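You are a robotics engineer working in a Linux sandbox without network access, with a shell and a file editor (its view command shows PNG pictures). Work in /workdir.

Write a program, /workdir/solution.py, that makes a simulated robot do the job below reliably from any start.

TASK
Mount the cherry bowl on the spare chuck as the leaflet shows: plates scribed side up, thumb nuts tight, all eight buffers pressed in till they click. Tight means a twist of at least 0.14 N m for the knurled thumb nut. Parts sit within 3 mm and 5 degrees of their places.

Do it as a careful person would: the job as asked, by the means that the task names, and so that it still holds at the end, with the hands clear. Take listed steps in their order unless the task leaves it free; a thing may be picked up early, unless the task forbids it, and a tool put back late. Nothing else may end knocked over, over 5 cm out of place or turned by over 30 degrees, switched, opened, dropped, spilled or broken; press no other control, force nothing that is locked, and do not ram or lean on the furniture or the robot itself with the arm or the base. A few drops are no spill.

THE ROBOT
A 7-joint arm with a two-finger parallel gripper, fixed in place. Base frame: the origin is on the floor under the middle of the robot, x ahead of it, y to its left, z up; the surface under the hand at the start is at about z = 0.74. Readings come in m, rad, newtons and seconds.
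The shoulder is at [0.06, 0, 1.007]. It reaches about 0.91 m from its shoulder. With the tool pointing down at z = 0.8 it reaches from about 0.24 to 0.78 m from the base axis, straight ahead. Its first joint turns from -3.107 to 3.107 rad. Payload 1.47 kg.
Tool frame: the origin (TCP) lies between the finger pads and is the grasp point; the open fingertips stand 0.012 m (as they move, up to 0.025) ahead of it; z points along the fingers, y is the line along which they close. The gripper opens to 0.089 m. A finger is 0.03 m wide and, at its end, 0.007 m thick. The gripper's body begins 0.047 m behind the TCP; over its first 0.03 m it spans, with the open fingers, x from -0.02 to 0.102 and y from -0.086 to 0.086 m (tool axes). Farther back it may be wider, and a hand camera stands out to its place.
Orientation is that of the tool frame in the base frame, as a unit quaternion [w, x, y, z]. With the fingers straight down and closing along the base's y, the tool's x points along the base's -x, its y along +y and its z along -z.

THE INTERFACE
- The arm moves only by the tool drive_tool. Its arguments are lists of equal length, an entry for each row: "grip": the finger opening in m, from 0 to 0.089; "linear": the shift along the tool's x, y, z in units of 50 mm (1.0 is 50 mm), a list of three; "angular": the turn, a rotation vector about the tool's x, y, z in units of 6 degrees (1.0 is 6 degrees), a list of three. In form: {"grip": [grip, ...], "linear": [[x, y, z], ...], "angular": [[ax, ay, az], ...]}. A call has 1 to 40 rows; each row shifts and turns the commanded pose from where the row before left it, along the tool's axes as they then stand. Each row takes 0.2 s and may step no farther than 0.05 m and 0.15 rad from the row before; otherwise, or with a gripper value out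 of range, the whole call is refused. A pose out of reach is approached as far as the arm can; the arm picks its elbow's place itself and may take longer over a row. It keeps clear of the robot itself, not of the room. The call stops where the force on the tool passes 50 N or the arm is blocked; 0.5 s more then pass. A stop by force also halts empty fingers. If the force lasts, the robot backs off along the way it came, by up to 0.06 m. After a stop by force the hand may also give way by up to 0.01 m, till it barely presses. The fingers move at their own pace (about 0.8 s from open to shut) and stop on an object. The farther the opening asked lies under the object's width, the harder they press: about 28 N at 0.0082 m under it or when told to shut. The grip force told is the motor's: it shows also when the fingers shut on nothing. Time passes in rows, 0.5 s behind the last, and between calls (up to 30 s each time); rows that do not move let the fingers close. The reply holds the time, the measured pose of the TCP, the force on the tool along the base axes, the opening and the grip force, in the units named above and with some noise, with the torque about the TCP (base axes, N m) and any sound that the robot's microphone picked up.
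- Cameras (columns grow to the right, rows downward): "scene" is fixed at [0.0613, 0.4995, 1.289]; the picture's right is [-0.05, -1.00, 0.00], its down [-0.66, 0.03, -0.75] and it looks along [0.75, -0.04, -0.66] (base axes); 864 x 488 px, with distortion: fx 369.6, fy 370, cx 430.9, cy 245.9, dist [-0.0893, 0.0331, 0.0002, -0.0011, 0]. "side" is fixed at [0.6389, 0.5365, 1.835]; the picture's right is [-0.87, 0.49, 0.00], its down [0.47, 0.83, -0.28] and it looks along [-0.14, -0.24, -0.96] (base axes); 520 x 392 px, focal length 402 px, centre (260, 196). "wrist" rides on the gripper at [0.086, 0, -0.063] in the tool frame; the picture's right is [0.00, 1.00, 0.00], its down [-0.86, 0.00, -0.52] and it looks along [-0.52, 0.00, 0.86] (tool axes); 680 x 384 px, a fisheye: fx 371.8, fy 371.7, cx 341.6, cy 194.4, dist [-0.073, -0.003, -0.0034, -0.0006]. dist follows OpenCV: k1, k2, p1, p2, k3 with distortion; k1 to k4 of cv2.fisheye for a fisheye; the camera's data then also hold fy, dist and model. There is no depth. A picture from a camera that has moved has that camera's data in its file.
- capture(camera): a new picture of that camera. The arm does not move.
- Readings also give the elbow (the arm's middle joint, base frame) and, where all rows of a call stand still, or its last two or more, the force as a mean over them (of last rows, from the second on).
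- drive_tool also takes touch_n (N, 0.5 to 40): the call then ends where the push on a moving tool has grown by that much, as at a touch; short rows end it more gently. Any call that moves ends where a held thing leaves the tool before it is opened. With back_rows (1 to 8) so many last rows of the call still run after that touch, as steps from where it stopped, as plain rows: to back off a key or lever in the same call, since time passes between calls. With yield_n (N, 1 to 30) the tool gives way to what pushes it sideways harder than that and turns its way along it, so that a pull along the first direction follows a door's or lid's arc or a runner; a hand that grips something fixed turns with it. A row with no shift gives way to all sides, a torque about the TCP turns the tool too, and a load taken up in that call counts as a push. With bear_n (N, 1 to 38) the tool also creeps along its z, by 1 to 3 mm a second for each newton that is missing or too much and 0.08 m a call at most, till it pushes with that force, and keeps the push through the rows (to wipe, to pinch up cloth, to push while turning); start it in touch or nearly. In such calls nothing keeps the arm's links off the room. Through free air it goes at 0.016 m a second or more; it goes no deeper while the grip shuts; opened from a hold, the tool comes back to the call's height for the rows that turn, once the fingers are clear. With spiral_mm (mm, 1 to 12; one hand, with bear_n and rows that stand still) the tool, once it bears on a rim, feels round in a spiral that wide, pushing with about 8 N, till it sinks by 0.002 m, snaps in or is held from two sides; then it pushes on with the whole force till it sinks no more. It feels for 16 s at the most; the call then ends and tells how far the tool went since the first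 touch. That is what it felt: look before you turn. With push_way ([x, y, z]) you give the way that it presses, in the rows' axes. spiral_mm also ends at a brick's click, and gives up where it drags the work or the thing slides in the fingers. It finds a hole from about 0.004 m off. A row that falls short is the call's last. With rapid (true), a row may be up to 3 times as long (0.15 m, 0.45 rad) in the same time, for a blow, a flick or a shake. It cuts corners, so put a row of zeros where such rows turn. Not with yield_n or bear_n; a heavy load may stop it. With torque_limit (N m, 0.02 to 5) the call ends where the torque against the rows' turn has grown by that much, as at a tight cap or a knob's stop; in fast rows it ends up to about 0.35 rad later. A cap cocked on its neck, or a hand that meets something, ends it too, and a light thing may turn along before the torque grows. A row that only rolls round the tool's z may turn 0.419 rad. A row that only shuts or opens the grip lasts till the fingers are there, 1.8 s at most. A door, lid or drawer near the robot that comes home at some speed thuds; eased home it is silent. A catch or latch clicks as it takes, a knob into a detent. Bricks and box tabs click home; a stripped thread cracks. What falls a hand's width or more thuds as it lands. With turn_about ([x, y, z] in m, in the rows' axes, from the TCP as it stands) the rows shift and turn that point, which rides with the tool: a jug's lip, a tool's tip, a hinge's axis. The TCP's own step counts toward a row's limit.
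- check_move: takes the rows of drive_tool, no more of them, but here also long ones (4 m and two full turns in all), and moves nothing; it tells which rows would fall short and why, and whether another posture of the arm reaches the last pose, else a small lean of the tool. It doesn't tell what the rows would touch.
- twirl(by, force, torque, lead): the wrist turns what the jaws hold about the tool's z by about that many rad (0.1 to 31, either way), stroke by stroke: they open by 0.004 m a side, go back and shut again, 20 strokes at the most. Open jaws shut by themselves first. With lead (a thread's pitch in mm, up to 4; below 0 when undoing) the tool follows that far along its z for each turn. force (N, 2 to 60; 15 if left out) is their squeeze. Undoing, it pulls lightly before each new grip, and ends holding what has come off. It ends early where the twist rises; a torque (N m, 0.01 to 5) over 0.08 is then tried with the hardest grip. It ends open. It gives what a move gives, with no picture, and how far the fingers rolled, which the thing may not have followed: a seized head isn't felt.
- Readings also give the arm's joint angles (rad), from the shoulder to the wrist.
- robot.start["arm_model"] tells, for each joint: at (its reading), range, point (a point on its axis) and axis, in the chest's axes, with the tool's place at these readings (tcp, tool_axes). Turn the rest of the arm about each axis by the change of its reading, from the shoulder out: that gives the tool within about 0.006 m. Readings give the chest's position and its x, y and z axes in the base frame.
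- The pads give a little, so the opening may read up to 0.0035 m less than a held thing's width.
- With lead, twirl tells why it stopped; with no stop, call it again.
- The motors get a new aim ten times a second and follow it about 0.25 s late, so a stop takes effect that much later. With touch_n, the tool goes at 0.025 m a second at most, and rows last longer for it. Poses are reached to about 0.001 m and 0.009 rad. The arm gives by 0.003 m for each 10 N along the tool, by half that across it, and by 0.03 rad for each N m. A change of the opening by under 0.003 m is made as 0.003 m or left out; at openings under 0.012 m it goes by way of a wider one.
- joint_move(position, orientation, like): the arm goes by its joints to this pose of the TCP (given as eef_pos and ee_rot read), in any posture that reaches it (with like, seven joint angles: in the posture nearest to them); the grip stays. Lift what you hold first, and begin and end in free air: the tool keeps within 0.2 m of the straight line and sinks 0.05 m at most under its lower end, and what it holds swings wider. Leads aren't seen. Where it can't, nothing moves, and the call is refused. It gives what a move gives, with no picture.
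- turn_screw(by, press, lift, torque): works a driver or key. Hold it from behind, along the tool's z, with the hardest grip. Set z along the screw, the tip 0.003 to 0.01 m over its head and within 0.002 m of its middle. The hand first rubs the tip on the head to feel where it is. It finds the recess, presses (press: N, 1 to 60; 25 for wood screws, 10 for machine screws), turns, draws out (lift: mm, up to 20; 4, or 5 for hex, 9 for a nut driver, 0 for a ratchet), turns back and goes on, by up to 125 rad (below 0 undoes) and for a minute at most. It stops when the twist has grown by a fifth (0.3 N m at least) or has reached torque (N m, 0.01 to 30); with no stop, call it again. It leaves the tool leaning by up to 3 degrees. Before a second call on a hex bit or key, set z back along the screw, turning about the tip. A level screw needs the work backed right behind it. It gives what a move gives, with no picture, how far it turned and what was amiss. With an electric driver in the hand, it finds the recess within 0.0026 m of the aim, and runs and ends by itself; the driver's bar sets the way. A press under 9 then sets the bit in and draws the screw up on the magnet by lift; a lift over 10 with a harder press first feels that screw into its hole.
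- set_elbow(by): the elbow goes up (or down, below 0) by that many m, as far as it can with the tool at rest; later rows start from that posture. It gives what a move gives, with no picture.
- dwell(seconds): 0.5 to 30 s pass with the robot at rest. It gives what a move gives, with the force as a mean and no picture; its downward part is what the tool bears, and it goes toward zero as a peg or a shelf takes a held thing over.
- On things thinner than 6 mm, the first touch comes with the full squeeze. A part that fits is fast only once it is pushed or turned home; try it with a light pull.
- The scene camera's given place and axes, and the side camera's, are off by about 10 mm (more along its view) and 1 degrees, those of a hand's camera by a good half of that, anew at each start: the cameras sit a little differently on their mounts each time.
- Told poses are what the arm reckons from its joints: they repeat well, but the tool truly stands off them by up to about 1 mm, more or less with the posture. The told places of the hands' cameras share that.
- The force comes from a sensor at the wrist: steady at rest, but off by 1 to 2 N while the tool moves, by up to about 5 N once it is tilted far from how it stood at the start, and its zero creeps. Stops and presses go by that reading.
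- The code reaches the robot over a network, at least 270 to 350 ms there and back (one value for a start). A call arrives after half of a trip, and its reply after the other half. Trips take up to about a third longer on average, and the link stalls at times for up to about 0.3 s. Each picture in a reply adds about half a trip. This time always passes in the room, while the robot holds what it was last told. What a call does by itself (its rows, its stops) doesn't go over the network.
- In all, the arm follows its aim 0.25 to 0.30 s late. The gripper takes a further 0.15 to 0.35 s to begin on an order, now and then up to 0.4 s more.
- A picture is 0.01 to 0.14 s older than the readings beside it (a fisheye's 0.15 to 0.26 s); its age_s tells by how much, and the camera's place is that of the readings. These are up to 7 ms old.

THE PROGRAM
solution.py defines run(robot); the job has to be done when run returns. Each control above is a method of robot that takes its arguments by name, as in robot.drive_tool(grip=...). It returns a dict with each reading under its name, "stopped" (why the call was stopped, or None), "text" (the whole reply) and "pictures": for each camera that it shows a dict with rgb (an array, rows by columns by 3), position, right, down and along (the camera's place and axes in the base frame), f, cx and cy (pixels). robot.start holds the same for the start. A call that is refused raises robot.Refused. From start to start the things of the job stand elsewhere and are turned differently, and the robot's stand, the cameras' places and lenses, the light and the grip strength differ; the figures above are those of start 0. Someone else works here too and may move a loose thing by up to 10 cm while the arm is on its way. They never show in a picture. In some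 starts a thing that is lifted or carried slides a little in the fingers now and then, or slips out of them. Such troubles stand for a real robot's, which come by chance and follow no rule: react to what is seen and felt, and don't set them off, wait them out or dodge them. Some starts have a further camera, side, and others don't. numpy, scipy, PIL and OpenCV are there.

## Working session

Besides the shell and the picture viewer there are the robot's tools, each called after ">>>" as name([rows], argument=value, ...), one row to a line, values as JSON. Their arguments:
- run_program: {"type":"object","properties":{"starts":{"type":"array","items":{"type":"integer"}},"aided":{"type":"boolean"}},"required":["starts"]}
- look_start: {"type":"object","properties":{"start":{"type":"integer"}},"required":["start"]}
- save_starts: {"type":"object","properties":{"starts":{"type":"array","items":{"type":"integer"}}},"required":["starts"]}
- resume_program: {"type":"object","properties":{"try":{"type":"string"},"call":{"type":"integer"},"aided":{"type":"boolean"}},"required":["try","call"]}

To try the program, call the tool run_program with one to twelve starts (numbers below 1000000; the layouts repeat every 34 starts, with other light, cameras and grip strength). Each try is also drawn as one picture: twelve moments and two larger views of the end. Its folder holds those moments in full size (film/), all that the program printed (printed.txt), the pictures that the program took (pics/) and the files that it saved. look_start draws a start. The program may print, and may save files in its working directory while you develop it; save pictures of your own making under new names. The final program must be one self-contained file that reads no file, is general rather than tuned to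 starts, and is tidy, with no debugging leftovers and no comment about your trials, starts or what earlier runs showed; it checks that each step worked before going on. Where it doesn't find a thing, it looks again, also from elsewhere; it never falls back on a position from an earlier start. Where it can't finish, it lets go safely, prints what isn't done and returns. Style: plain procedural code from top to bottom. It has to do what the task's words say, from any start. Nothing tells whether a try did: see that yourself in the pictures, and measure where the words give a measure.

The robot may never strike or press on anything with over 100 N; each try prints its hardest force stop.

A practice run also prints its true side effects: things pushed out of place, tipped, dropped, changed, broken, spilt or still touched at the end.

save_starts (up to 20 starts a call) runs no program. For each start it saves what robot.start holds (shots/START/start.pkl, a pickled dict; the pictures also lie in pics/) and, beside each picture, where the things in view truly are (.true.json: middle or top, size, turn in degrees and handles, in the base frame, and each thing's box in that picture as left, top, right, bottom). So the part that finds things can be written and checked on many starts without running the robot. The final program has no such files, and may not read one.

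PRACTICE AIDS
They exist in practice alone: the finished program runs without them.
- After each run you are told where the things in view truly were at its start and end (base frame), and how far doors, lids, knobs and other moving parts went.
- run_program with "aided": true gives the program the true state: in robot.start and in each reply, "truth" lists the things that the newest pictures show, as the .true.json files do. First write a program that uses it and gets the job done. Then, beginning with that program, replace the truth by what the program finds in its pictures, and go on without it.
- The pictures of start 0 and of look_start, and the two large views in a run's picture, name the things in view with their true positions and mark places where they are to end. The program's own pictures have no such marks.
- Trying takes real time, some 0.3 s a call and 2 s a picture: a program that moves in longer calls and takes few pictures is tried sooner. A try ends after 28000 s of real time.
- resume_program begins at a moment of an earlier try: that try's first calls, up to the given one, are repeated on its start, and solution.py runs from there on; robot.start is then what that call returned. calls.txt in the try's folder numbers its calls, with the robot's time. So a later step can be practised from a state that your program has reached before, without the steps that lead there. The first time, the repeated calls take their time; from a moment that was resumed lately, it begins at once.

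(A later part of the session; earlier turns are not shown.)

```bash
cd /workdir && cat parts/30_cam.py parts/35_fit.py parts/40_move.py
```

```text
# ---------------------------------------------------------------- the wrist camera

def camera_pose(view, mount=None):
    return view["tool"] @ (state["mount"] if mount is None else mount)


def project(view, points, mount=None):
    """Pixels of points given in the base frame."""
    camera = camera_pose(view, mount)
    X = (points - camera[:3, 3]) @ camera[:3, :3]
    radius = np.hypot(X[..., 0], X[..., 1]) + 1e-12
    angle = np.minimum(np.arctan2(radius, X[..., 2]), 1.4)
    scale = angle * np.polyval([*view["dist"][::-1], 1], angle ** 2) / radius
    return np.stack([view["f"] * X[..., 0] * scale + view["cx"], view["fy"] * X[..., 1] * scale + view["cy"]], -1)


def rays(view, pixels, mount=None):
    """Unit directions, in the base frame, of the sight lines through pixels."""
    xy = (np.asarray(pixels, float) - [view["cx"], view["cy"]]) / [view["f"], view["fy"]]
    bent = np.linalg.norm(xy, axis=-1, keepdims=True) + 1e-12
    angle = bent
    for _ in range(12):
        angle = bent / np.polyval([*view["dist"][::-1], 1], np.minimum(angle, 1.4) ** 2)
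    return np.concatenate([xy / bent * np.sin(angle), np.cos(angle)], -1) @ camera_pose(view, mount)[:3, :3].T


def on_level(view, pixels, z):
    """Where the sight lines through pixels meet the height z."""
    eye, ray = camera_pose(view)[:3, 3], rays(view, pixels)
    return eye + ray * (z - eye[2]) / np.minimum(ray[..., 2:], -0.05)


def sample(image, pixels):
    pixels = np.asarray(pixels, np.float32)
    rows = pixels.reshape(-1, 1, 2) if pixels.ndim == 2 else pixels
    values = cv2.remap(image, rows, None, cv2.INTER_LINEAR)
    return values.reshape(pixels.shape[:-1] + image.shape[2:])


def make_view(picture, tool, gap):
    """A picture with its maps. For telling colours apart: light (log brightness), red and blue (log ratios
    to green), all 0 on the bench. For finding edges: r, g, warm, yellow. Free: where no finger is."""
    view = {key: picture[key] for key in ("rgb", "f", "fy", "cx", "cy", "dist")}
    view["tool"] = tool
    rgb = picture["rgb"].astype(np.float32)
    log = np.log(cv2.GaussianBlur(rgb, (0, 0), 0.7) + 6)
    red, blue = log[..., 0] - log[..., 1], log[..., 2] - log[..., 1]
    bench = (red < -0.27) & (blue > -0.15) & (rgb[..., 1] > 50)
    rows, columns = np.indices(red.shape)
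    if "bench" in state:
        bench[bench] = on_bench(on_level(view, np.stack([columns[bench], rows[bench]], 1), BENCH))
    if bench.sum() > 5000:
        state["bench_colour"] = [np.median(m[bench]) for m in (red, blue, log.mean(2))]
    red0, blue0, light0 = state.get("bench_colour", (-0.4, 0.03, 4.8))
    r, g, b = cv2.split(cv2.GaussianBlur(rgb, (0, 0), 0.7) / np.float32(np.exp(light0)))
    view.update(red=red - red0, blue=blue - blue0, light=log.mean(2) - light0, r=r, g=g, warm=r - g,
                yellow=(r + g) / 2 - b)
    free = np.ones(red.shape, np.uint8)
    for side in (-1, 1):
        finger = grid([-0.019, 0.019], side * (gap / 2 + np.array([0, 0.013])), [-0.04, tip_reach(gap) + 0.002])
        knuckle = grid([-0.019, 0.019], side * (gap / 2 + np.array([0, 0.04])), [-0.04, tip_reach(gap) - 0.04])
        for box in (finger, knuckle):
            cv2.fillConvexPoly(free, cv2.convexHull(project(view, apply(tool, box)).astype(np.int32)), 0)
    free[np.hypot(columns - view["cx"], rows - view["cy"]) > 335] = 0
    free[[0, -1]] = free[:, [0, -1]] = 0
    view["free"] = free.astype(np.float32)
    return view


def tip_reach(gap):
    """How far the fingertips stand ahead of the TCP at this opening."""
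    return np.sqrt(0.055 ** 2 - (gap / 2 - 0.009) ** 2) - 0.0298


def plan_view(view, T, half, step):
    """Pixels of a square patch in the plane of T; rows run along its y, columns along its x."""
    line = np.arange(-half, half + step / 2, step)
    x, y = np.meshgrid(line, line)
    return project(view, apply(T, np.stack([x, y, 0 * x], -1)))


# ---------------------------------------------------------------- fitting outlines to pictures
# An outline is three arrays: points, the edge's direction at each, and the way to its brighter side.

def circle(x, y, z, radius, brighter_outside, start=0.0, end=2 * np.pi, count=20):
    angles = start + (np.arange(count) + 0.5) / count * (end - start)
    out = np.stack([np.cos(angles), np.sin(angles), 0 * angles], 1)
    return np.stack([[x, y, z] + radius * out, np.cross(UP, out), out if brighter_outside else -out])


def line(a, b, brighter, count=10):
    a, b = np.array(a, float), np.array(b, float)
    points = a + np.outer((np.arange(count) + 0.5) / count, b - a)
    return np.stack([points, np.tile((b - a) / np.linalg.norm(b - a), (count, 1)), np.tile(brighter, (count, 1))])


def placed(T, outline):
    return np.stack([apply(T, outline[0]), outline[1] @ T[:3, :3].T, outline[2] @ T[:3, :3].T])


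def silhouette(view, T, profile, count=48):
    """The outline, in its own frame, of a round part as the camera sees it; brighter inside."""
    points = rings(profile, 48)
    sight = apply(T, points) - camera_pose(view)[:3, 3]
    across = np.linalg.svd(sight.mean(0)[None])[2]
    image = sight @ across[1:].T / np.abs(sight @ across[:1].T)
    order = cv2.convexHull((1000 * image).astype(np.float32), returnPoints=False)[:, 0]
    order = np.append(order, order[0])
    length = np.append(0, np.cumsum(np.linalg.norm(np.diff(image[order], axis=0), axis=1)))
    spaced = np.stack([np.interp(np.arange(count) / count * length[-1], length, c) for c in points[order].T], 1)
    along = np.roll(spaced, -1, 0) - np.roll(spaced, 1, 0)
    inward = spaced.mean(0) - spaced
    return np.stack([spaced] + [v / np.linalg.norm(v, axis=1, keepdims=True) for v in (along, inward)])


def chuck_outline(view, T):
    """The jaws against what lies under them: lower edges on the sides that face the camera, else upper ones."""
    edges = []
    for k in range(4):
        jaw = flat(0, 0, 0, k * np.pi / 2)
        eye = apply(inverse(T @ jaw), camera_pose(view)[:3, 3])
        for a, b, out, count in (((0.07, -0.014), (0.07, 0.014), (1, 0, 0), 8),
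                                 ((0.018, -0.013), (0.018, 0.013), (-1, 0, 0), 6),
                                 ((0.022, 0.016), (0.068, 0.016), (0, 1, 0), 12),
                                 ((0.022, -0.016), (0.068, -0.016), (0, -1, 0), 12)):
            z = -0.0063 if np.dot(eye[:2] - a, out[:2]) > 0 else 0
            edges.append(placed(jaw, line((*a, z), (*b, z), out, count)))
    return np.concatenate(edges, 1)


def plate_holes():
    """The holes' middles on a plate's top: for the stud, the dowel and the two buffers."""
    return np.array([STUD_RADIUS * way(0), DOWEL_RADIUS * way(0), BUFFER_RADIUS * way(22.5 * DEG),
                     BUFFER_RADIUS * way(-22.5 * DEG)]) + PLATE_THICK * UP


def plate_outline():
    edges = [circle(0, 0, PLATE_THICK, PLATE_OUTER + 0.0002, False, -43 * DEG, 43 * DEG, 24),
             circle(0, 0, PLATE_THICK, PLATE_INNER - 0.0002, True, -38 * DEG, 38 * DEG, 8)]
    for side in (-45 * DEG, 45 * DEG):
        start = 0.0009 * way(-side) + PLATE_THICK * UP
        edges.append(line(start + 0.03 * way(side), start + 0.08 * way(side), way(-side)))
    return np.concatenate(edges + [circle(*hole, 0.0035, True, count=16) for hole in plate_holes()], 1)


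def rack_outline():
    corners = np.array([(1, 1, 1), (-1, 1, 1), (-1, -1, 1), (1, -1, 1)]) * RACK_SIZE
    edges = [line(a, b, -(a + b) * [1, 1, 0]) for a, b in zip(corners, np.roll(corners, 1, 0))]
    holes = grid([-0.025, 0.025], [-0.075, -0.025, 0.025, 0.075], RACK_SIZE[2:])
    return np.concatenate(edges + [circle(*hole, 0.004, True, count=6) for hole in holes], 1)


def part_outline(kind, view, T):
    """A part's outline in its own frame, and the map that shows it best."""
    if kind == "plate":
        return plate_outline(), "r"
    if kind == "nut":
        return np.concatenate([circle(0, 0, 0.014, 0.01068, False, count=24), circle(0, 0, 0.014, 0.003, True)], 1), "yellow"
    if kind == "rack":
        return rack_outline(), "r"
    return silhouette(view, T, PROFILES[kind]), "warm"


def find_edges(view, outline, image, reach, least, mount=None):
    """For each point of an outline: the pixel of the nearest strong edge, its normal, and whether there is one."""
    pixels = project(view, outline[0], mount)
    along = project(view, outline[0] + 1e-4 * outline[1], mount) - pixels
    normal = along[:, ::-1] * [1, -1] / (np.linalg.norm(along, axis=1, keepdims=True) + 1e-12)
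    normal *= np.sign((normal * (project(view, outline[0] + 1e-4 * outline[2], mount) - pixels)).sum(1))[:, None]
    offsets = np.arange(-reach - 1.5, reach + 1.51, 0.5)
    profile = sample(image, pixels[:, None] + offsets[:, None] * normal[:, None])
    slope, offsets = profile[:, 4:] - profile[:, :-4], offsets[2:-2]
    peak = (slope * np.exp(-0.5 * (offsets / reach) ** 2))[:, 1:-1].argmax(1) + 1
    rows = np.arange(len(peak))
    for _ in range(2):
        peak = np.clip(peak + np.argmax([slope[rows, peak + k] for k in (-1, 0, 1)], 0) - 1, 1, len(offsets) - 2)
    before, top, after = (slope[rows, peak + k] for k in (-1, 0, 1))
    shift = offsets[peak] + 0.25 * np.clip((after - before) / np.maximum(2 * top - before - after, 1e-6), -1, 1)
    found = pixels + shift[:, None] * normal
    in_sight = sample(view["free"], found) > 0.99
    return found, normal, in_sight & (top > least) & (top >= before) & (top >= after), in_sight


def fit(views, model, guess, spread, channel, reaches=(6, 3, 2), least=0.08):
    """Fits model(values, view) -> (outline, mount) to the views. Returns the values, and the share of
    the outline in sight that an edge confirms."""
    values, guess, spread = np.array(guess, float), np.array(guess, float), np.array(spread, float)
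    for reach in reaches:
        edges = []
        for view in views:
            outline, mount = model(values, view)
            edges.append(find_edges(view, outline, view[channel], reach, least, mount))

        def misses(x):
            parts = []
            for view, (found, normal, good, _) in zip(views, edges):
                outline, mount = model(x, view)
                parts.append(((project(view, outline[0], mount) - found) * normal).sum(1)[good])
            return np.concatenate(parts)

        def errors(x):
            return np.append(reach / 5 * np.arcsinh(misses(x) / (reach / 5)), 0.5 * (x - guess) / spread)

        values = least_squares(errors, values, x_scale=spread, max_nfev=15).x
    in_sight = sum(edge[3].sum() for edge in edges)
    total = sum(len(edge[3]) for edge in edges)
    return values, (np.abs(misses(values)) < 0.8).sum() / max(in_sight, 0.4 * total)


def fit_part(view, kind, T, spread, reaches=(6, 3, 2), frame=np.eye(4)):
    """Refines a part's pose; returns it with a score. Spread tells how far it may be off along and about
    the axes of frame."""
    axes = frame[:3, :3]

    def shifted(x):
        return moved(pose(turn=axes @ x[3:]) @ moved(T, -T[:3, 3]), T[:3, 3] + axes @ x[:3])

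    outline, channel = part_outline(kind, view, T)
    x, score = fit([view], lambda x, _: (placed(shifted(x), outline), None), np.zeros(6),
                   np.maximum(spread, 1e-6), channel, reaches)
    return shifted(x), score


def fit_resting(view, kind, T, reaches):
    """Refines the pose of a part that rests on something level."""
    return fit_part(view, kind, T, (0.004, 0.004, 0, 0, 0, 0.1 if kind in ("plate", "buffer", "rack") else 0), reaches)


# ---------------------------------------------------------------- moving

def read_pose(reading):
    return pose(reading["eef_pos"], Rotation.from_quat(np.roll(reading["ee_rot"], -1)).as_rotvec())


def tool():
    return read_pose(state["now"])


def drive(robot, poses, grip=None, step=0.04, rest=2, **options):
    """Takes the tool through the poses, then lets it rest for some rows. Returns why it was stopped, or None."""
    if grip is not None:
        state["grip"] = float(grip)
    rows, last = [], tool()
    for goal in poses:
        change = inverse(last) @ goal
        count = int(np.ceil(max(np.linalg.norm(change[:3, 3]) / step, np.linalg.norm(turn_of(change)) / 0.14, 1e-9)))
        stages = [between(last, goal, k / count) for k in range(count + 1)]
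        rows += [inverse(a) @ b for a, b in zip(stages, stages[1:])]
        last = goal
    rows += [np.eye(4)] * rest
    for part in np.array_split(rows, -(-len(rows) // 40)):
        state["now"] = robot.drive_tool(grip=[state["grip"]] * len(part),
                                        linear=[(row[:3, 3] / 0.05).tolist() for row in part],
                                        angular=[(turn_of(row) / (6 * DEG)).tolist() for row in part], **options)
        state["clicks"] += "heard: snap" in state["now"]["text"]
        if state["held"] and not holding():
            raise Setback("the %s slipped out of the fingers" % state["held"]["kind"])
        if state["now"]["stopped"] or "out of reach" in state["now"]["text"]:
            return state["now"]["stopped"] or "out of reach"
    return None


def holding():
    now = state["now"]
    return now["finger_gap"] > 0.005 and now["gripper_force"] > 8 and "left the tool" not in now["text"]


def miss(goal):
    """How far the tool is from a pose, a turn counted at a lever of 50 mm."""
    change = inverse(tool()) @ goal
    return max(np.linalg.norm(change[:3, 3]), 0.05 * np.linalg.norm(turn_of(change)))


def route(goal, bulge, height, spacing, points, solid_list):
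    """Poses from above the tool to above a goal, as a move by the joints would go but for a bulge sideways.
    Each is lifted to a height and clear of the solids. None if they cannot be."""
    q_from, q_to = postures([tool(), goal])[0]
    q_from[6] += 2 * np.pi * round((state["now"]["joint angles"][6] - q_from[6]) / (2 * np.pi))
    sweep = np.abs((q_to - q_from) * [0.6, 0.6, 0.1, 0.5, 0.2, 0.25, 0.13]).max() + 2.5 * np.linalg.norm(bulge)
    shares = np.linspace(0, 1, int(sweep / spacing) + 2)
    poses = arm_frames(q_from + np.outer(shares, q_to - q_from))[2]
    poses[0], poses[-1] = tool(), goal
    poses[:, :3, 3] += np.outer(4 * shares * (1 - shares), bulge)
    rises = height - lowest(poses, points)
    poses[:, 2, 3] += rises if state["held"] else np.maximum(rises, 0)
    poses[[0, -1], 2, 3] = np.maximum(poses[[0, -1], 2, 3], [tool()[2, 3], goal[2, 3]])
    left = np.arange(len(poses))
    for _ in range(40):
        lack = 0.01 - clearance(poses[left], points, solid_list)
        left = left[lack > 0]
        if not len(left):
            levels = np.pad(poses[:, 2, 3], 1, "edge")
            poses[:, 2, 3] = np.max([levels[:-2], levels[1:-1], levels[2:]], 0)
            return poses
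        poses[left, 2, 3] += np.maximum(lack[lack > 0], 0.004)
    return None


def route_cost(poses, solid_list):
    """Grows with a route's length, with the poses that the arm may not reach, and with how far a held part
    would fall and what it would fall on."""
    q, room = postures(poses)
    if arm_clearance(q, solid_list).min() < 0.008 or np.abs(np.diff(q[1:], axis=0)).max(initial=0) > 1.5:
        return np.inf
    costs = 0.02 + 3 * (room < 0) + np.maximum(poses[:, 2, 3] - BENCH - 0.25, 0)
    if state["held"]:
        load = poses @ state["held"]["in_hand"]
        outline = outline_points(state["held"]["kind"])
        under = apply(load, outline.mean(0, keepdims=True))[:, 0] * [1, 1, 0] + BENCH * UP
        crowded = distances(under, solid_list) < 1.5 * SIZES[state["held"]["kind"]]
        costs += lowest(load, outline) + 0.05 * crowded + 3 * ~on_bench(under)
    return costs.sum()


def travel(robot, goal, grip=None):
    """Goes to a pose in free air, over or round what stands in the way. A part is carried low and slowly."""
    points, solid_list = hand_points(max(state["now"]["finger_gap"], grip or 0)), obstacles()
    height, spacing = (0.02, 0.018) if state["held"] else (0.085, 0.032)
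    best, least = None, np.inf
    for bulge in np.vstack([np.zeros(3), rings([(0.07, 0), (0.15, 0)], 8), rings([(0.1, 0.15)], 4)]):
        poses = route(goal, bulge, height, spacing, points, solid_list)
        cost = np.inf if poses is None else route_cost(poses, solid_list)
        if cost < least:
            best, least = poses, cost
        if least < 2 and not state["held"]:
            break
    if best is None:
        raise Setback("there was no clear way for the arm")
    LOG("route", len(best), least)
    stopped = drive(robot, [*best, goal], grip, step=1.5 * spacing, rest=3)
    if stopped in (None, "out of reach") and 2 * MM < miss(goal) < 0.03:
        stopped = drive(robot, [goal], rest=3)
    if miss(goal) > 4 * MM:
        raise Setback("the arm did not get to its goal (%s)" % stopped)


def rise(robot, height, grip=None):
    drive(robot, [moved(tool(), height * UP)], grip, step=0.025)


def draw_back(robot):
    drive(robot, [moved(tool() @ pose((0, 0, -0.03)), 0.01 * UP)], step=0.02)


def raise_elbow(robot):
    """Brings an elbow that has drifted sideways back up, if there is room for that here."""
    now, solid_list, points = state["now"], obstacles(), hand_points(OPEN)
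    q = np.linspace(now["joint angles"], postures([tool()])[0][0], 15)
    poses = arm_frames(q)[2]
    if (abs(q[0, 2] - q[-1, 2]) > 0.35 and lowest(poses, points).min() > 0.05
            and min(clearance(poses, points, solid_list).min(), arm_clearance(q, solid_list).min()) > 0.025):
        with suppress(robot.Refused):
            state["now"] = robot.joint_move(position=list(now["eef_pos"]), orientation=list(now["ee_rot"]),
                                            like=q[-1].tolist())


def unwind(robot):
    """Where the shoulder has turned far round, goes high up and turns it back there."""
    if abs(state["now"]["joint angles"][2]) > 1.2:
        q = [[bearing(tool()[:3, 3]), 0.1, 0, 1.9, 0, 1.1, postures([tool()])[0][0, 6]]]
        LOG("NOTE unwind")
        with suppress(Setback):
            travel(robot, arm_frames(np.array(q))[2][0])
        raise_elbow(robot)


def rate(paths, points, margin, solid_list):
    """A cost for each path of tool poses, from the joints' room and the clearance of the arm and of the hand's
    points; infinite where one of them is lacking, or where the way up from its last pose is not free."""
    paths = np.array(paths)
    costs = np.zeros(len(paths))
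    for k in range(paths.shape[1]):
        left = np.flatnonzero(costs < np.inf)
        if len(left):
            poses = paths[left, k]
            q, room = postures(poses)
            clear = np.minimum(clearance(poses, points, solid_list, k == paths.shape[1] - 1), arm_clearance(q, solid_list) - 0.01)
            effort = np.abs(q - state["now"]["joint angles"]) @ [0.05, 0, 0, 0, 0.05, 0, 0.05]
            cost = effort + 2 * np.maximum(0.3 - room, 0) + 200 * np.maximum(margin + 5 * MM - clear, 0)
            possible = (room > 0) & (clear > margin) & (lowest(poses, points) > 0)
            costs[left] = np.maximum(costs[left], np.where(possible, cost, np.inf))
    return costs


def snap(robot):
    picture = robot.capture(camera="wrist")["pictures"]["wrist"]
    return make_view(picture, tool(), state["now"]["finger_gap"])


def look_at(robot, target, distance, yaw=None, tilts=(30, 15, 45, 0), ignored=None):
    """A picture of a point, from a side where nothing hides it (near yaw, if that is given); None if it is out
    of reach. The camera looks straight down when the hand's tilt is 30 degrees."""
    unwind(robot)
    hiding = obstacles(ignored)
    points, paths, costs = hand_points(OPEN), [], []
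    for choice, tilt in enumerate(tilts):
        for turn in np.arange(0, 360, 15) * DEG:
            T = hand((0, 0, 0), turn + (yaw or 0), tilt * DEG)
            eye = T @ state["mount"]
            sight = target - np.outer(np.linspace(0.02, distance, 25), eye[:3, 2])
            paths.append([lifted(moved(T, sight[-1] - eye[:3, 3]), 0.085, points)])
            hidden = np.clip(1.5 - distances(sight, hiding, False).min() / 0.01, 0, 2)
            costs.append(0.1 * choice + 3 * hidden + (0 if yaw is None else 2 * abs(wrap(turn))))
    costs = costs + rate(paths, points, 0.015, obstacles())
    for k in np.argsort(costs)[:(costs < np.inf).sum()][:13:6]:
        try:
            travel(robot, paths[k][0], OPEN)
        except Setback as setback:
            LOG("SETBACK look", setback)
            draw_back(robot)
            continue
        raise_elbow(robot)
        return snap(robot)
    return None
```

```bash
cd /workdir && cat parts/50_find.py parts/55_locate.py
```

```text
# ---------------------------------------------------------------- finding things in a picture

def colours(view, pixels=None):
    """Masks of the colours that tell the things apart, of the whole picture or at the given pixels."""
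    free, red, blue, light = (view[key] if pixels is None else sample(view[key], pixels)
                              for key in ("free", "red", "blue", "light"))
    grey = (red > 0.2) & (red < 0.55) & (np.abs(blue) < 0.2)
    masks = {"bench": (red < 0.17) & (blue > -0.15), "grey": grey, "dark": grey & (light < -0.05),
             "pale": grey & (light > -0.2), "orange": red > 0.95, "brass": (blue < -0.55) & (red < 0.85),
             "cherry": (red > 0.66) & (red < 0.98) & (blue < -0.15) & (blue > -0.52),
             "wood": (red > 0.4) & (red < 0.72) & (blue < -0.22) & (blue > -0.6), "seen": free > 0.99}
    return {name: (mask & masks["seen"]).astype(np.float32) for name, mask in masks.items()}


def share(image, mask):
    """The image's mean under the mask, for each place of the mask."""
    return cv2.filter2D(image, -1, (mask / mask.sum()).astype(np.float32), borderType=cv2.BORDER_CONSTANT)


def patch(half, step, yaw=0.0):
    """Coordinates, along and across yaw, of the cells of a square mask."""
    x, y = np.meshgrid(*2 * [np.arange(-round(half / step), round(half / step) + 1) * step])
    return x * np.cos(yaw) + y * np.sin(yaw), y * np.cos(yaw) - x * np.sin(yaw)


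def level_map(view, height, step, half=0.4):
    """The picture's colours laid out on a level above the bench, and the place of each cell."""
    middle = on_level(view, [view["cx"], view["cy"]], BENCH + height)
    x, y = patch(half, step)
    places = middle + np.stack([x, y, 0 * x], -1)
    return colours(view, project(view, places)), places


def peaks(scores, yaws, places, least, spacing, most):
    """The best (score, pose) pairs from one score map for each yaw."""
    best, which, found = np.max(scores, 0), np.argmax(scores, 0), []
    while len(found) < most and best.max() > least:
        at = np.unravel_index(best.argmax(), best.shape)
        found.append((best[at], flat(*places[at], yaws[which[at]])))
        best[np.linalg.norm(places - places[at], axis=2) < spacing] = -9
    return found


def spot_chuck(view):
    """Score and rough pose of the dark patch whose edges best match the chuck's cross of jaws."""
    maps, places = level_map(view, JAW_HEIGHT, 2 * MM)
    r = np.hypot(*patch(0.09, 2 * MM))
    around = np.minimum(share(maps["bench"], (r > 0.072) & (r < 0.09)), 0.6) + share(maps["grey"], r < 0.04)
    yaws, scores = np.arange(0, 90, 5) * DEG, []
    for yaw in yaws:
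        across, along = np.sort(np.abs(patch(0.09, 2 * MM, yaw)), 0)
        jaws = (along > 0.019) & (along < 0.066) & (across < 0.014)
        gaps = ((across > 0.018) & (r < 0.07)) | ((along > 0.072) & (r < 0.085))
        scores.append(around + share(maps["dark"], jaws) - share(maps["dark"], gaps))
    found = []
    for _, T in peaks(scores, yaws, places, -9, 0.1, 3):
        outline = chuck_outline(view, T)
        _, score = fit([view], lambda x, _: (placed(T @ flat(*x), outline), None), np.zeros(4),
                       (0.005, 0.005, 0.005, 0.05), "g", (6, 4, 2, 2))
        found.append((score, T))
    return max(found, key=lambda spot: spot[0])


def guess_plates(view):
    maps, places = level_map(view, PLATE_THICK, 2.5 * MM)
    yaws, scores = np.arange(0, 360, 8) * DEG, []
    for yaw in yaws:
        x, y = patch(0.072, 2.5 * MM, yaw)
        r = np.hypot(x + 0.055, y)
        outside = np.max([r - PLATE_OUTER, PLATE_INNER - r, (np.abs(y) - x - 0.055) / np.sqrt(2)], 0)
        scores.append(share(maps["pale"], outside < 0) - share(maps["pale"], (outside > 0.002) & (outside < 0.012)))
    return [T @ pose((-0.055, 0, -PLATE_THICK)) for _, T in peaks(scores, yaws, places, 0.42, 0.04, 8)]


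def guess_round(view, colour, height, radius, least, most):
    """Discs of one colour, on a level above the bench, with little of that colour round them."""
    maps, places = level_map(view, height, radius / 9)
    r = np.hypot(*patch(1.5 * radius, radius / 9)) / radius
    score = share(maps[colour], r < 0.9) - 0.7 * share(maps[colour], (r > 1.15) & (r < 1.5))
    return [moved(T, -height * UP) for _, T in peaks([score], [0], places, least, 1.6 * radius, most)]


def lying(place, yaw):
    """Pose of a buffer on its side, with its rubber's middle over place and its top toward yaw."""
    return flat(place[0], place[1], BENCH + 0.009, yaw) @ pose((-0.011, 0, 0), (0, np.pi / 2, 0))


def guess_buffers(view):
    """Orange patches, each explained by the lying buffer whose rubber and pin cover it best."""
    masks = colours(view)
    orange = masks["orange"].copy()
    steel = masks["seen"] - np.maximum(masks["bench"], masks["orange"]) - masks["wood"] / 2
    rubber = rings(PROFILES["buffer"], 12)
    pin = grid([-0.002, 0.002], [-0.002, 0.002], [-0.0085, -0.001])
    found = []
    for guess in guess_round(view, "orange", 0.009, 0.0105, 0.3, 14):
        middle = project(view, guess[:3, 3] + 0.009 * UP)
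        size = int(0.036 * view["f"] / np.linalg.norm(guess[:3, 3] - camera_pose(view)[:3, 3]))
        corner = np.round(middle) - size
        window = [cv2.getRectSubPix(m, (2 * size + 1,) * 2, np.round(middle).tolist()) for m in (orange, steel)]
        best = (0.35, None)
        for yaw in np.arange(0, 360, 10) * DEG:
            T = lying(guess[:3, 3], yaw)
            body, tip = (covered(project(view, apply(T, points)) - corner, window[0].shape) for points in (rubber, pin))
            rim = cv2.dilate(body, np.ones((size // 12 * 2 + 3,) * 2)) - body
            bare = tip * (1 - body)
            score = share(window[0], body) - 0.6 * share(window[0], rim)
            if bare.any():
                score += 0.3 * bare.sum() / tip.sum() * (share(window[1], bare) - 0.4)
            score[np.hypot(*patch(size, 1)) > size / 4.5] = 0
            _, top, _, at = cv2.minMaxLoc(score)
            if top > best[0]:
                best = (top, lying(on_level(view, middle + at - size, BENCH + 0.009), yaw))
        if best[1] is not None:
            found.append(best[1])
            orange *= 1 - covered(project(view, apply(best[1], rubber)), orange.shape)
    return found


def covered(pixels, shape):
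    """Mask of the pixels' convex hull."""
    return cv2.fillConvexPoly(np.zeros(shape, np.float32), cv2.convexHull(np.int32(np.round(pixels * 16))), 1, shift=4)


def guesses(view, kind):
    if kind == "plate":
        return guess_plates(view)
    if kind == "buffer":
        return guess_buffers(view)
    return guess_round(view, *{"nut": ("brass", 0.013, 0.011, 0.35, 8), "plug": ("dark", 0.07, 0.014, 0.6, 4),
                               "bowl": ("cherry", 0.015, 0.062, 0.5, 2)}[kind])


def middle_of(thing):
    return apply(thing["T"], {"plate": (0.055, 0, 0.006), "nut": (0, 0, 0.007), "buffer": (0, 0, 0.011),
                              "plug": (0, 0, 0.055), "bowl": (0, 0, 0.05)}[thing["kind"]])


# ---------------------------------------------------------------- finding a part in any pose

def backdrop(view, solid_list):
    """For every third pixel, where its sight line meets the bench or comes close to one of the solids."""
    ray = rays(view, np.stack(np.indices(view["free"].shape)[::-1, 1::3, 1::3], -1))
    shape, ray = ray.shape, ray.reshape(-1, 3)
    points, going = camera_pose(view)[:3, 3] + 0.05 * ray, np.flatnonzero(ray[:, 2] < -0.1)
    for _ in range(25):
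        steps = np.minimum(distances(points[going], solid_list, False) - 0.002, (BENCH - points[going, 2]) / ray[going, 2])
        points[going] += steps[:, None] * ray[going]
        going = going[steps > 0.0005]
    return points.reshape(shape)


def strays(view, kind):
    """Rough places of the patches in a part's colour that no known thing accounts for."""
    hits = backdrop(view, obstacles())
    alike = [solid for thing in every(kind, "leaflet", "column", *LOOKALIKES[kind]) for solid in solids(thing)]
    odd = distances(hits.reshape(-1, 3), alike, False).reshape(hits.shape[:2]) > 0.005
    patches = (colours(view)[COLOURS[kind]][1::3, 1::3] > 0) & odd & (hits[..., 2] < BENCH + 0.13)
    count, labels, _, middles = cv2.connectedComponentsWithStats(np.uint8(patches))
    areas = (3 * np.linalg.norm(hits - camera_pose(view)[:3, 3], axis=2) / view["f"]) ** 2
    places = []
    for label in range(1, count):
        own = labels == label
        place = on_level(view, 3 * middles[label] + 1, np.median(hits[own, 2]) + 0.01)
        if 0.6 < areas[own].sum() / SIZES[kind] ** 2 and np.ptp(hits[own], axis=0).max() < 7 * SIZES[kind] and on_bench(place):
            places.append(place)
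    return places


def evidence(view, kind, solid_list):
    """A map that is high on a part's colour and low off it; less so where known things are behind or before it."""
    masks = colours(view)
    trust = np.where(backdrop(view, solid_list)[..., 2] < BENCH + 0.001, 1, 0.5).astype(np.float32)
    red, blue = TINTS[kind]
    tint = np.clip((red * view["red"] + blue * view["blue"]) / (red ** 2 + blue ** 2), 0, 1)
    if kind == "plate":
        tint *= masks["pale"]
    return (tint - 0.5) * masks["seen"] * cv2.resize(trust, tint.shape[::-1])


def contrast(view, image, points, reach):
    """For each set of points, how much higher the image is just inside their silhouette than just outside."""
    pixels = project(view, points)
    corners = np.take_along_axis(pixels, (pixels @ rings([(1, 0)], 24)[:, :2].T).argmax(1)[..., None], 1)
    sides = np.roll(corners, -1, 1) - corners
    lengths = np.linalg.norm(sides, axis=2)
    out = reach * sides[..., ::-1] * [1, -1] / (lengths[..., None] + 1e-9)
    steps = sum(sample(image, corners + at * sides - out) - sample(image, corners + at * sides + out)
                for at in (0.17, 0.5, 0.83))
    return (steps * lengths).sum(1) / lengths.sum(1) / 3


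def likeliest(views, maps, kind, place, lean, solid_list, count=120):
    """Score and pose of the part near a place, by random search: resting on the bench with its axis so many
    degrees off the vertical, or, with lean None, in any pose in which it touches something."""
    shell = outline_points(kind) if kind == "plate" else rings(PROFILES[kind], 16)
    middle, size, random = shell.mean(0), SIZES[kind], np.random.default_rng(0)
    free = np.array([lean is None, lean is None, True])

    def frames(turns, places):
        poses = np.tile(np.eye(4), (count, 1, 1))
        poses[:, :3, :3] = turns
        poses[:, :3, 3] = places - turns @ middle
        poses[:, 2, 3] -= lowest(poses, shell) * (lean is not None)
        return poses

    def judge(poses, images, reach):
        gap = np.minimum(clearance(poses, np.vstack([shell, (shell + middle) / 2]), solid_list, False), lowest(poses, shell))
        seen = [contrast(view, image, apply(poses, shell), reach) for view, image in zip(views, images)]
        return np.mean(seen, 0) - 25 * np.maximum(np.abs(gap) - 0.002, 0)

    turns = Rotation.from_rotvec(random.uniform(-np.pi, np.pi, (count, 3)) * free).as_matrix()
    turns = turns @ pose(turn=(0, (lean or 0) * DEG, 0))[:3, :3]
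    places = place + random.normal(0, 0.008 + 0.4 * size, (count, 3))
    for scale in np.geomspace(1, 0.08, 9):
        reach = max(2, 750 * size * scale)
        images = [cv2.GaussianBlur(image, (0, 0), reach / 1.5) for image in maps]
        scores = judge(frames(turns, places), images, reach)
        for _ in range(12 if lean is None else 5):
            steps = scale * random.normal(size=(2, count, 3)) * random.uniform(0.1, 1, (2, count, 1))
            new_turns, new_places = Rotation.from_rotvec(0.7 * steps[0] * free).as_matrix() @ turns, places + 0.4 * size * steps[1]
            new_scores = judge(frames(new_turns, new_places), images, reach)
            better = new_scores > scores
            turns[better], places[better], scores[better] = new_turns[better], new_places[better], new_scores[better]
        order = np.argsort(-scores)
        order[-count // 4:] = order[:count // 4]
        turns, places, scores = turns[order], places[order], scores[order]
    return scores[0], frames(turns, places)[0]


def scribed(views, T):
    """Whether the upper face of a plate shows the scribed arcs."""
    polar = np.array([[r * way(a) + PLATE_THICK * UP for a in np.arange(-38, 39, 2) * DEG]
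                      for r in np.arange(0.031, 0.0815, 0.0005)])
    depths = []
    for view in views:
        pixels = project(view, apply(T, polar))
        light, free = sample(view["light"], pixels), sample(view["free"], pixels)
        dips = np.minimum(light[:-6], light[6:]) - light[3:-3]
        depths.append(np.sort(np.median(dips * (free[3:-3] > 0.99), 1))[-6:].mean())
    LOG("arcs", np.array(depths))
    return max(depths) > 0.04


def exact_plate(views, T):
    """Pose and lean of a plate, from a rough pose that may have the wrong face up."""
    top = T if T[2, 2] > 0 else T @ FLIP
    x, _ = fit(views, lambda x, _: (placed(top @ pose(x[:3], x[3:]), plate_outline()), None), np.zeros(6),
               (0.003, 0.003, 0.003, 0.05, 0.05, 0.05), "r", (8, 5, 3, 2))
    top = top @ pose(x[:3], x[3:])
    level = apply(top, outline_points("plate"))[:, 2].max() < BENCH + PLATE_THICK + 0.003
    if level:
        top = flat(*top[:2, 3], BENCH, yaw_of(top))
    T, lean = (top, 0) if scribed(views, top) else (top @ FLIP, 180)
    return T, lean if level else None


def pose_in(views, kind, place, solid_list):
    """Score, pose and lean of a part that the views show near a place. A part is hardly ever out of level
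    unless something props it up."""
    maps = [evidence(view, kind, solid_list) for view in views]
    near = [solid for solid in solid_list if distances(place[None], [solid], False)[0] < 0.1]
    free_score, free = likeliest(views, maps, kind, place, None, near)
    if kind == "plate":
        return (free_score, *exact_plate(views, free))
    rests = [(*likeliest(views, maps, kind, place, lean, near), lean) for lean in (0, 90, 180)]
    best = max(rests, key=lambda rest: rest[0])
    propped = clearance(free[None], outline_points(kind), near, False)[0] < 0.004
    LOG("poses", kind, [(lean, round(float(score), 3)) for score, _, lean in rests], round(float(free_score), 3), propped)
    if free_score > best[0] + (0.06 if propped else 0.2):
        return free_score, free, None
    if kind == "nut" and best[2] != 90:
        LOG("tops", [fit_resting(view, kind, rests[0][1], (3, 2))[1] for view in views])
        return rests[0] if np.mean([fit_resting(view, kind, rests[0][1], (3, 2))[1] for view in views]) > 0.75 else rests[2]
    return best
```

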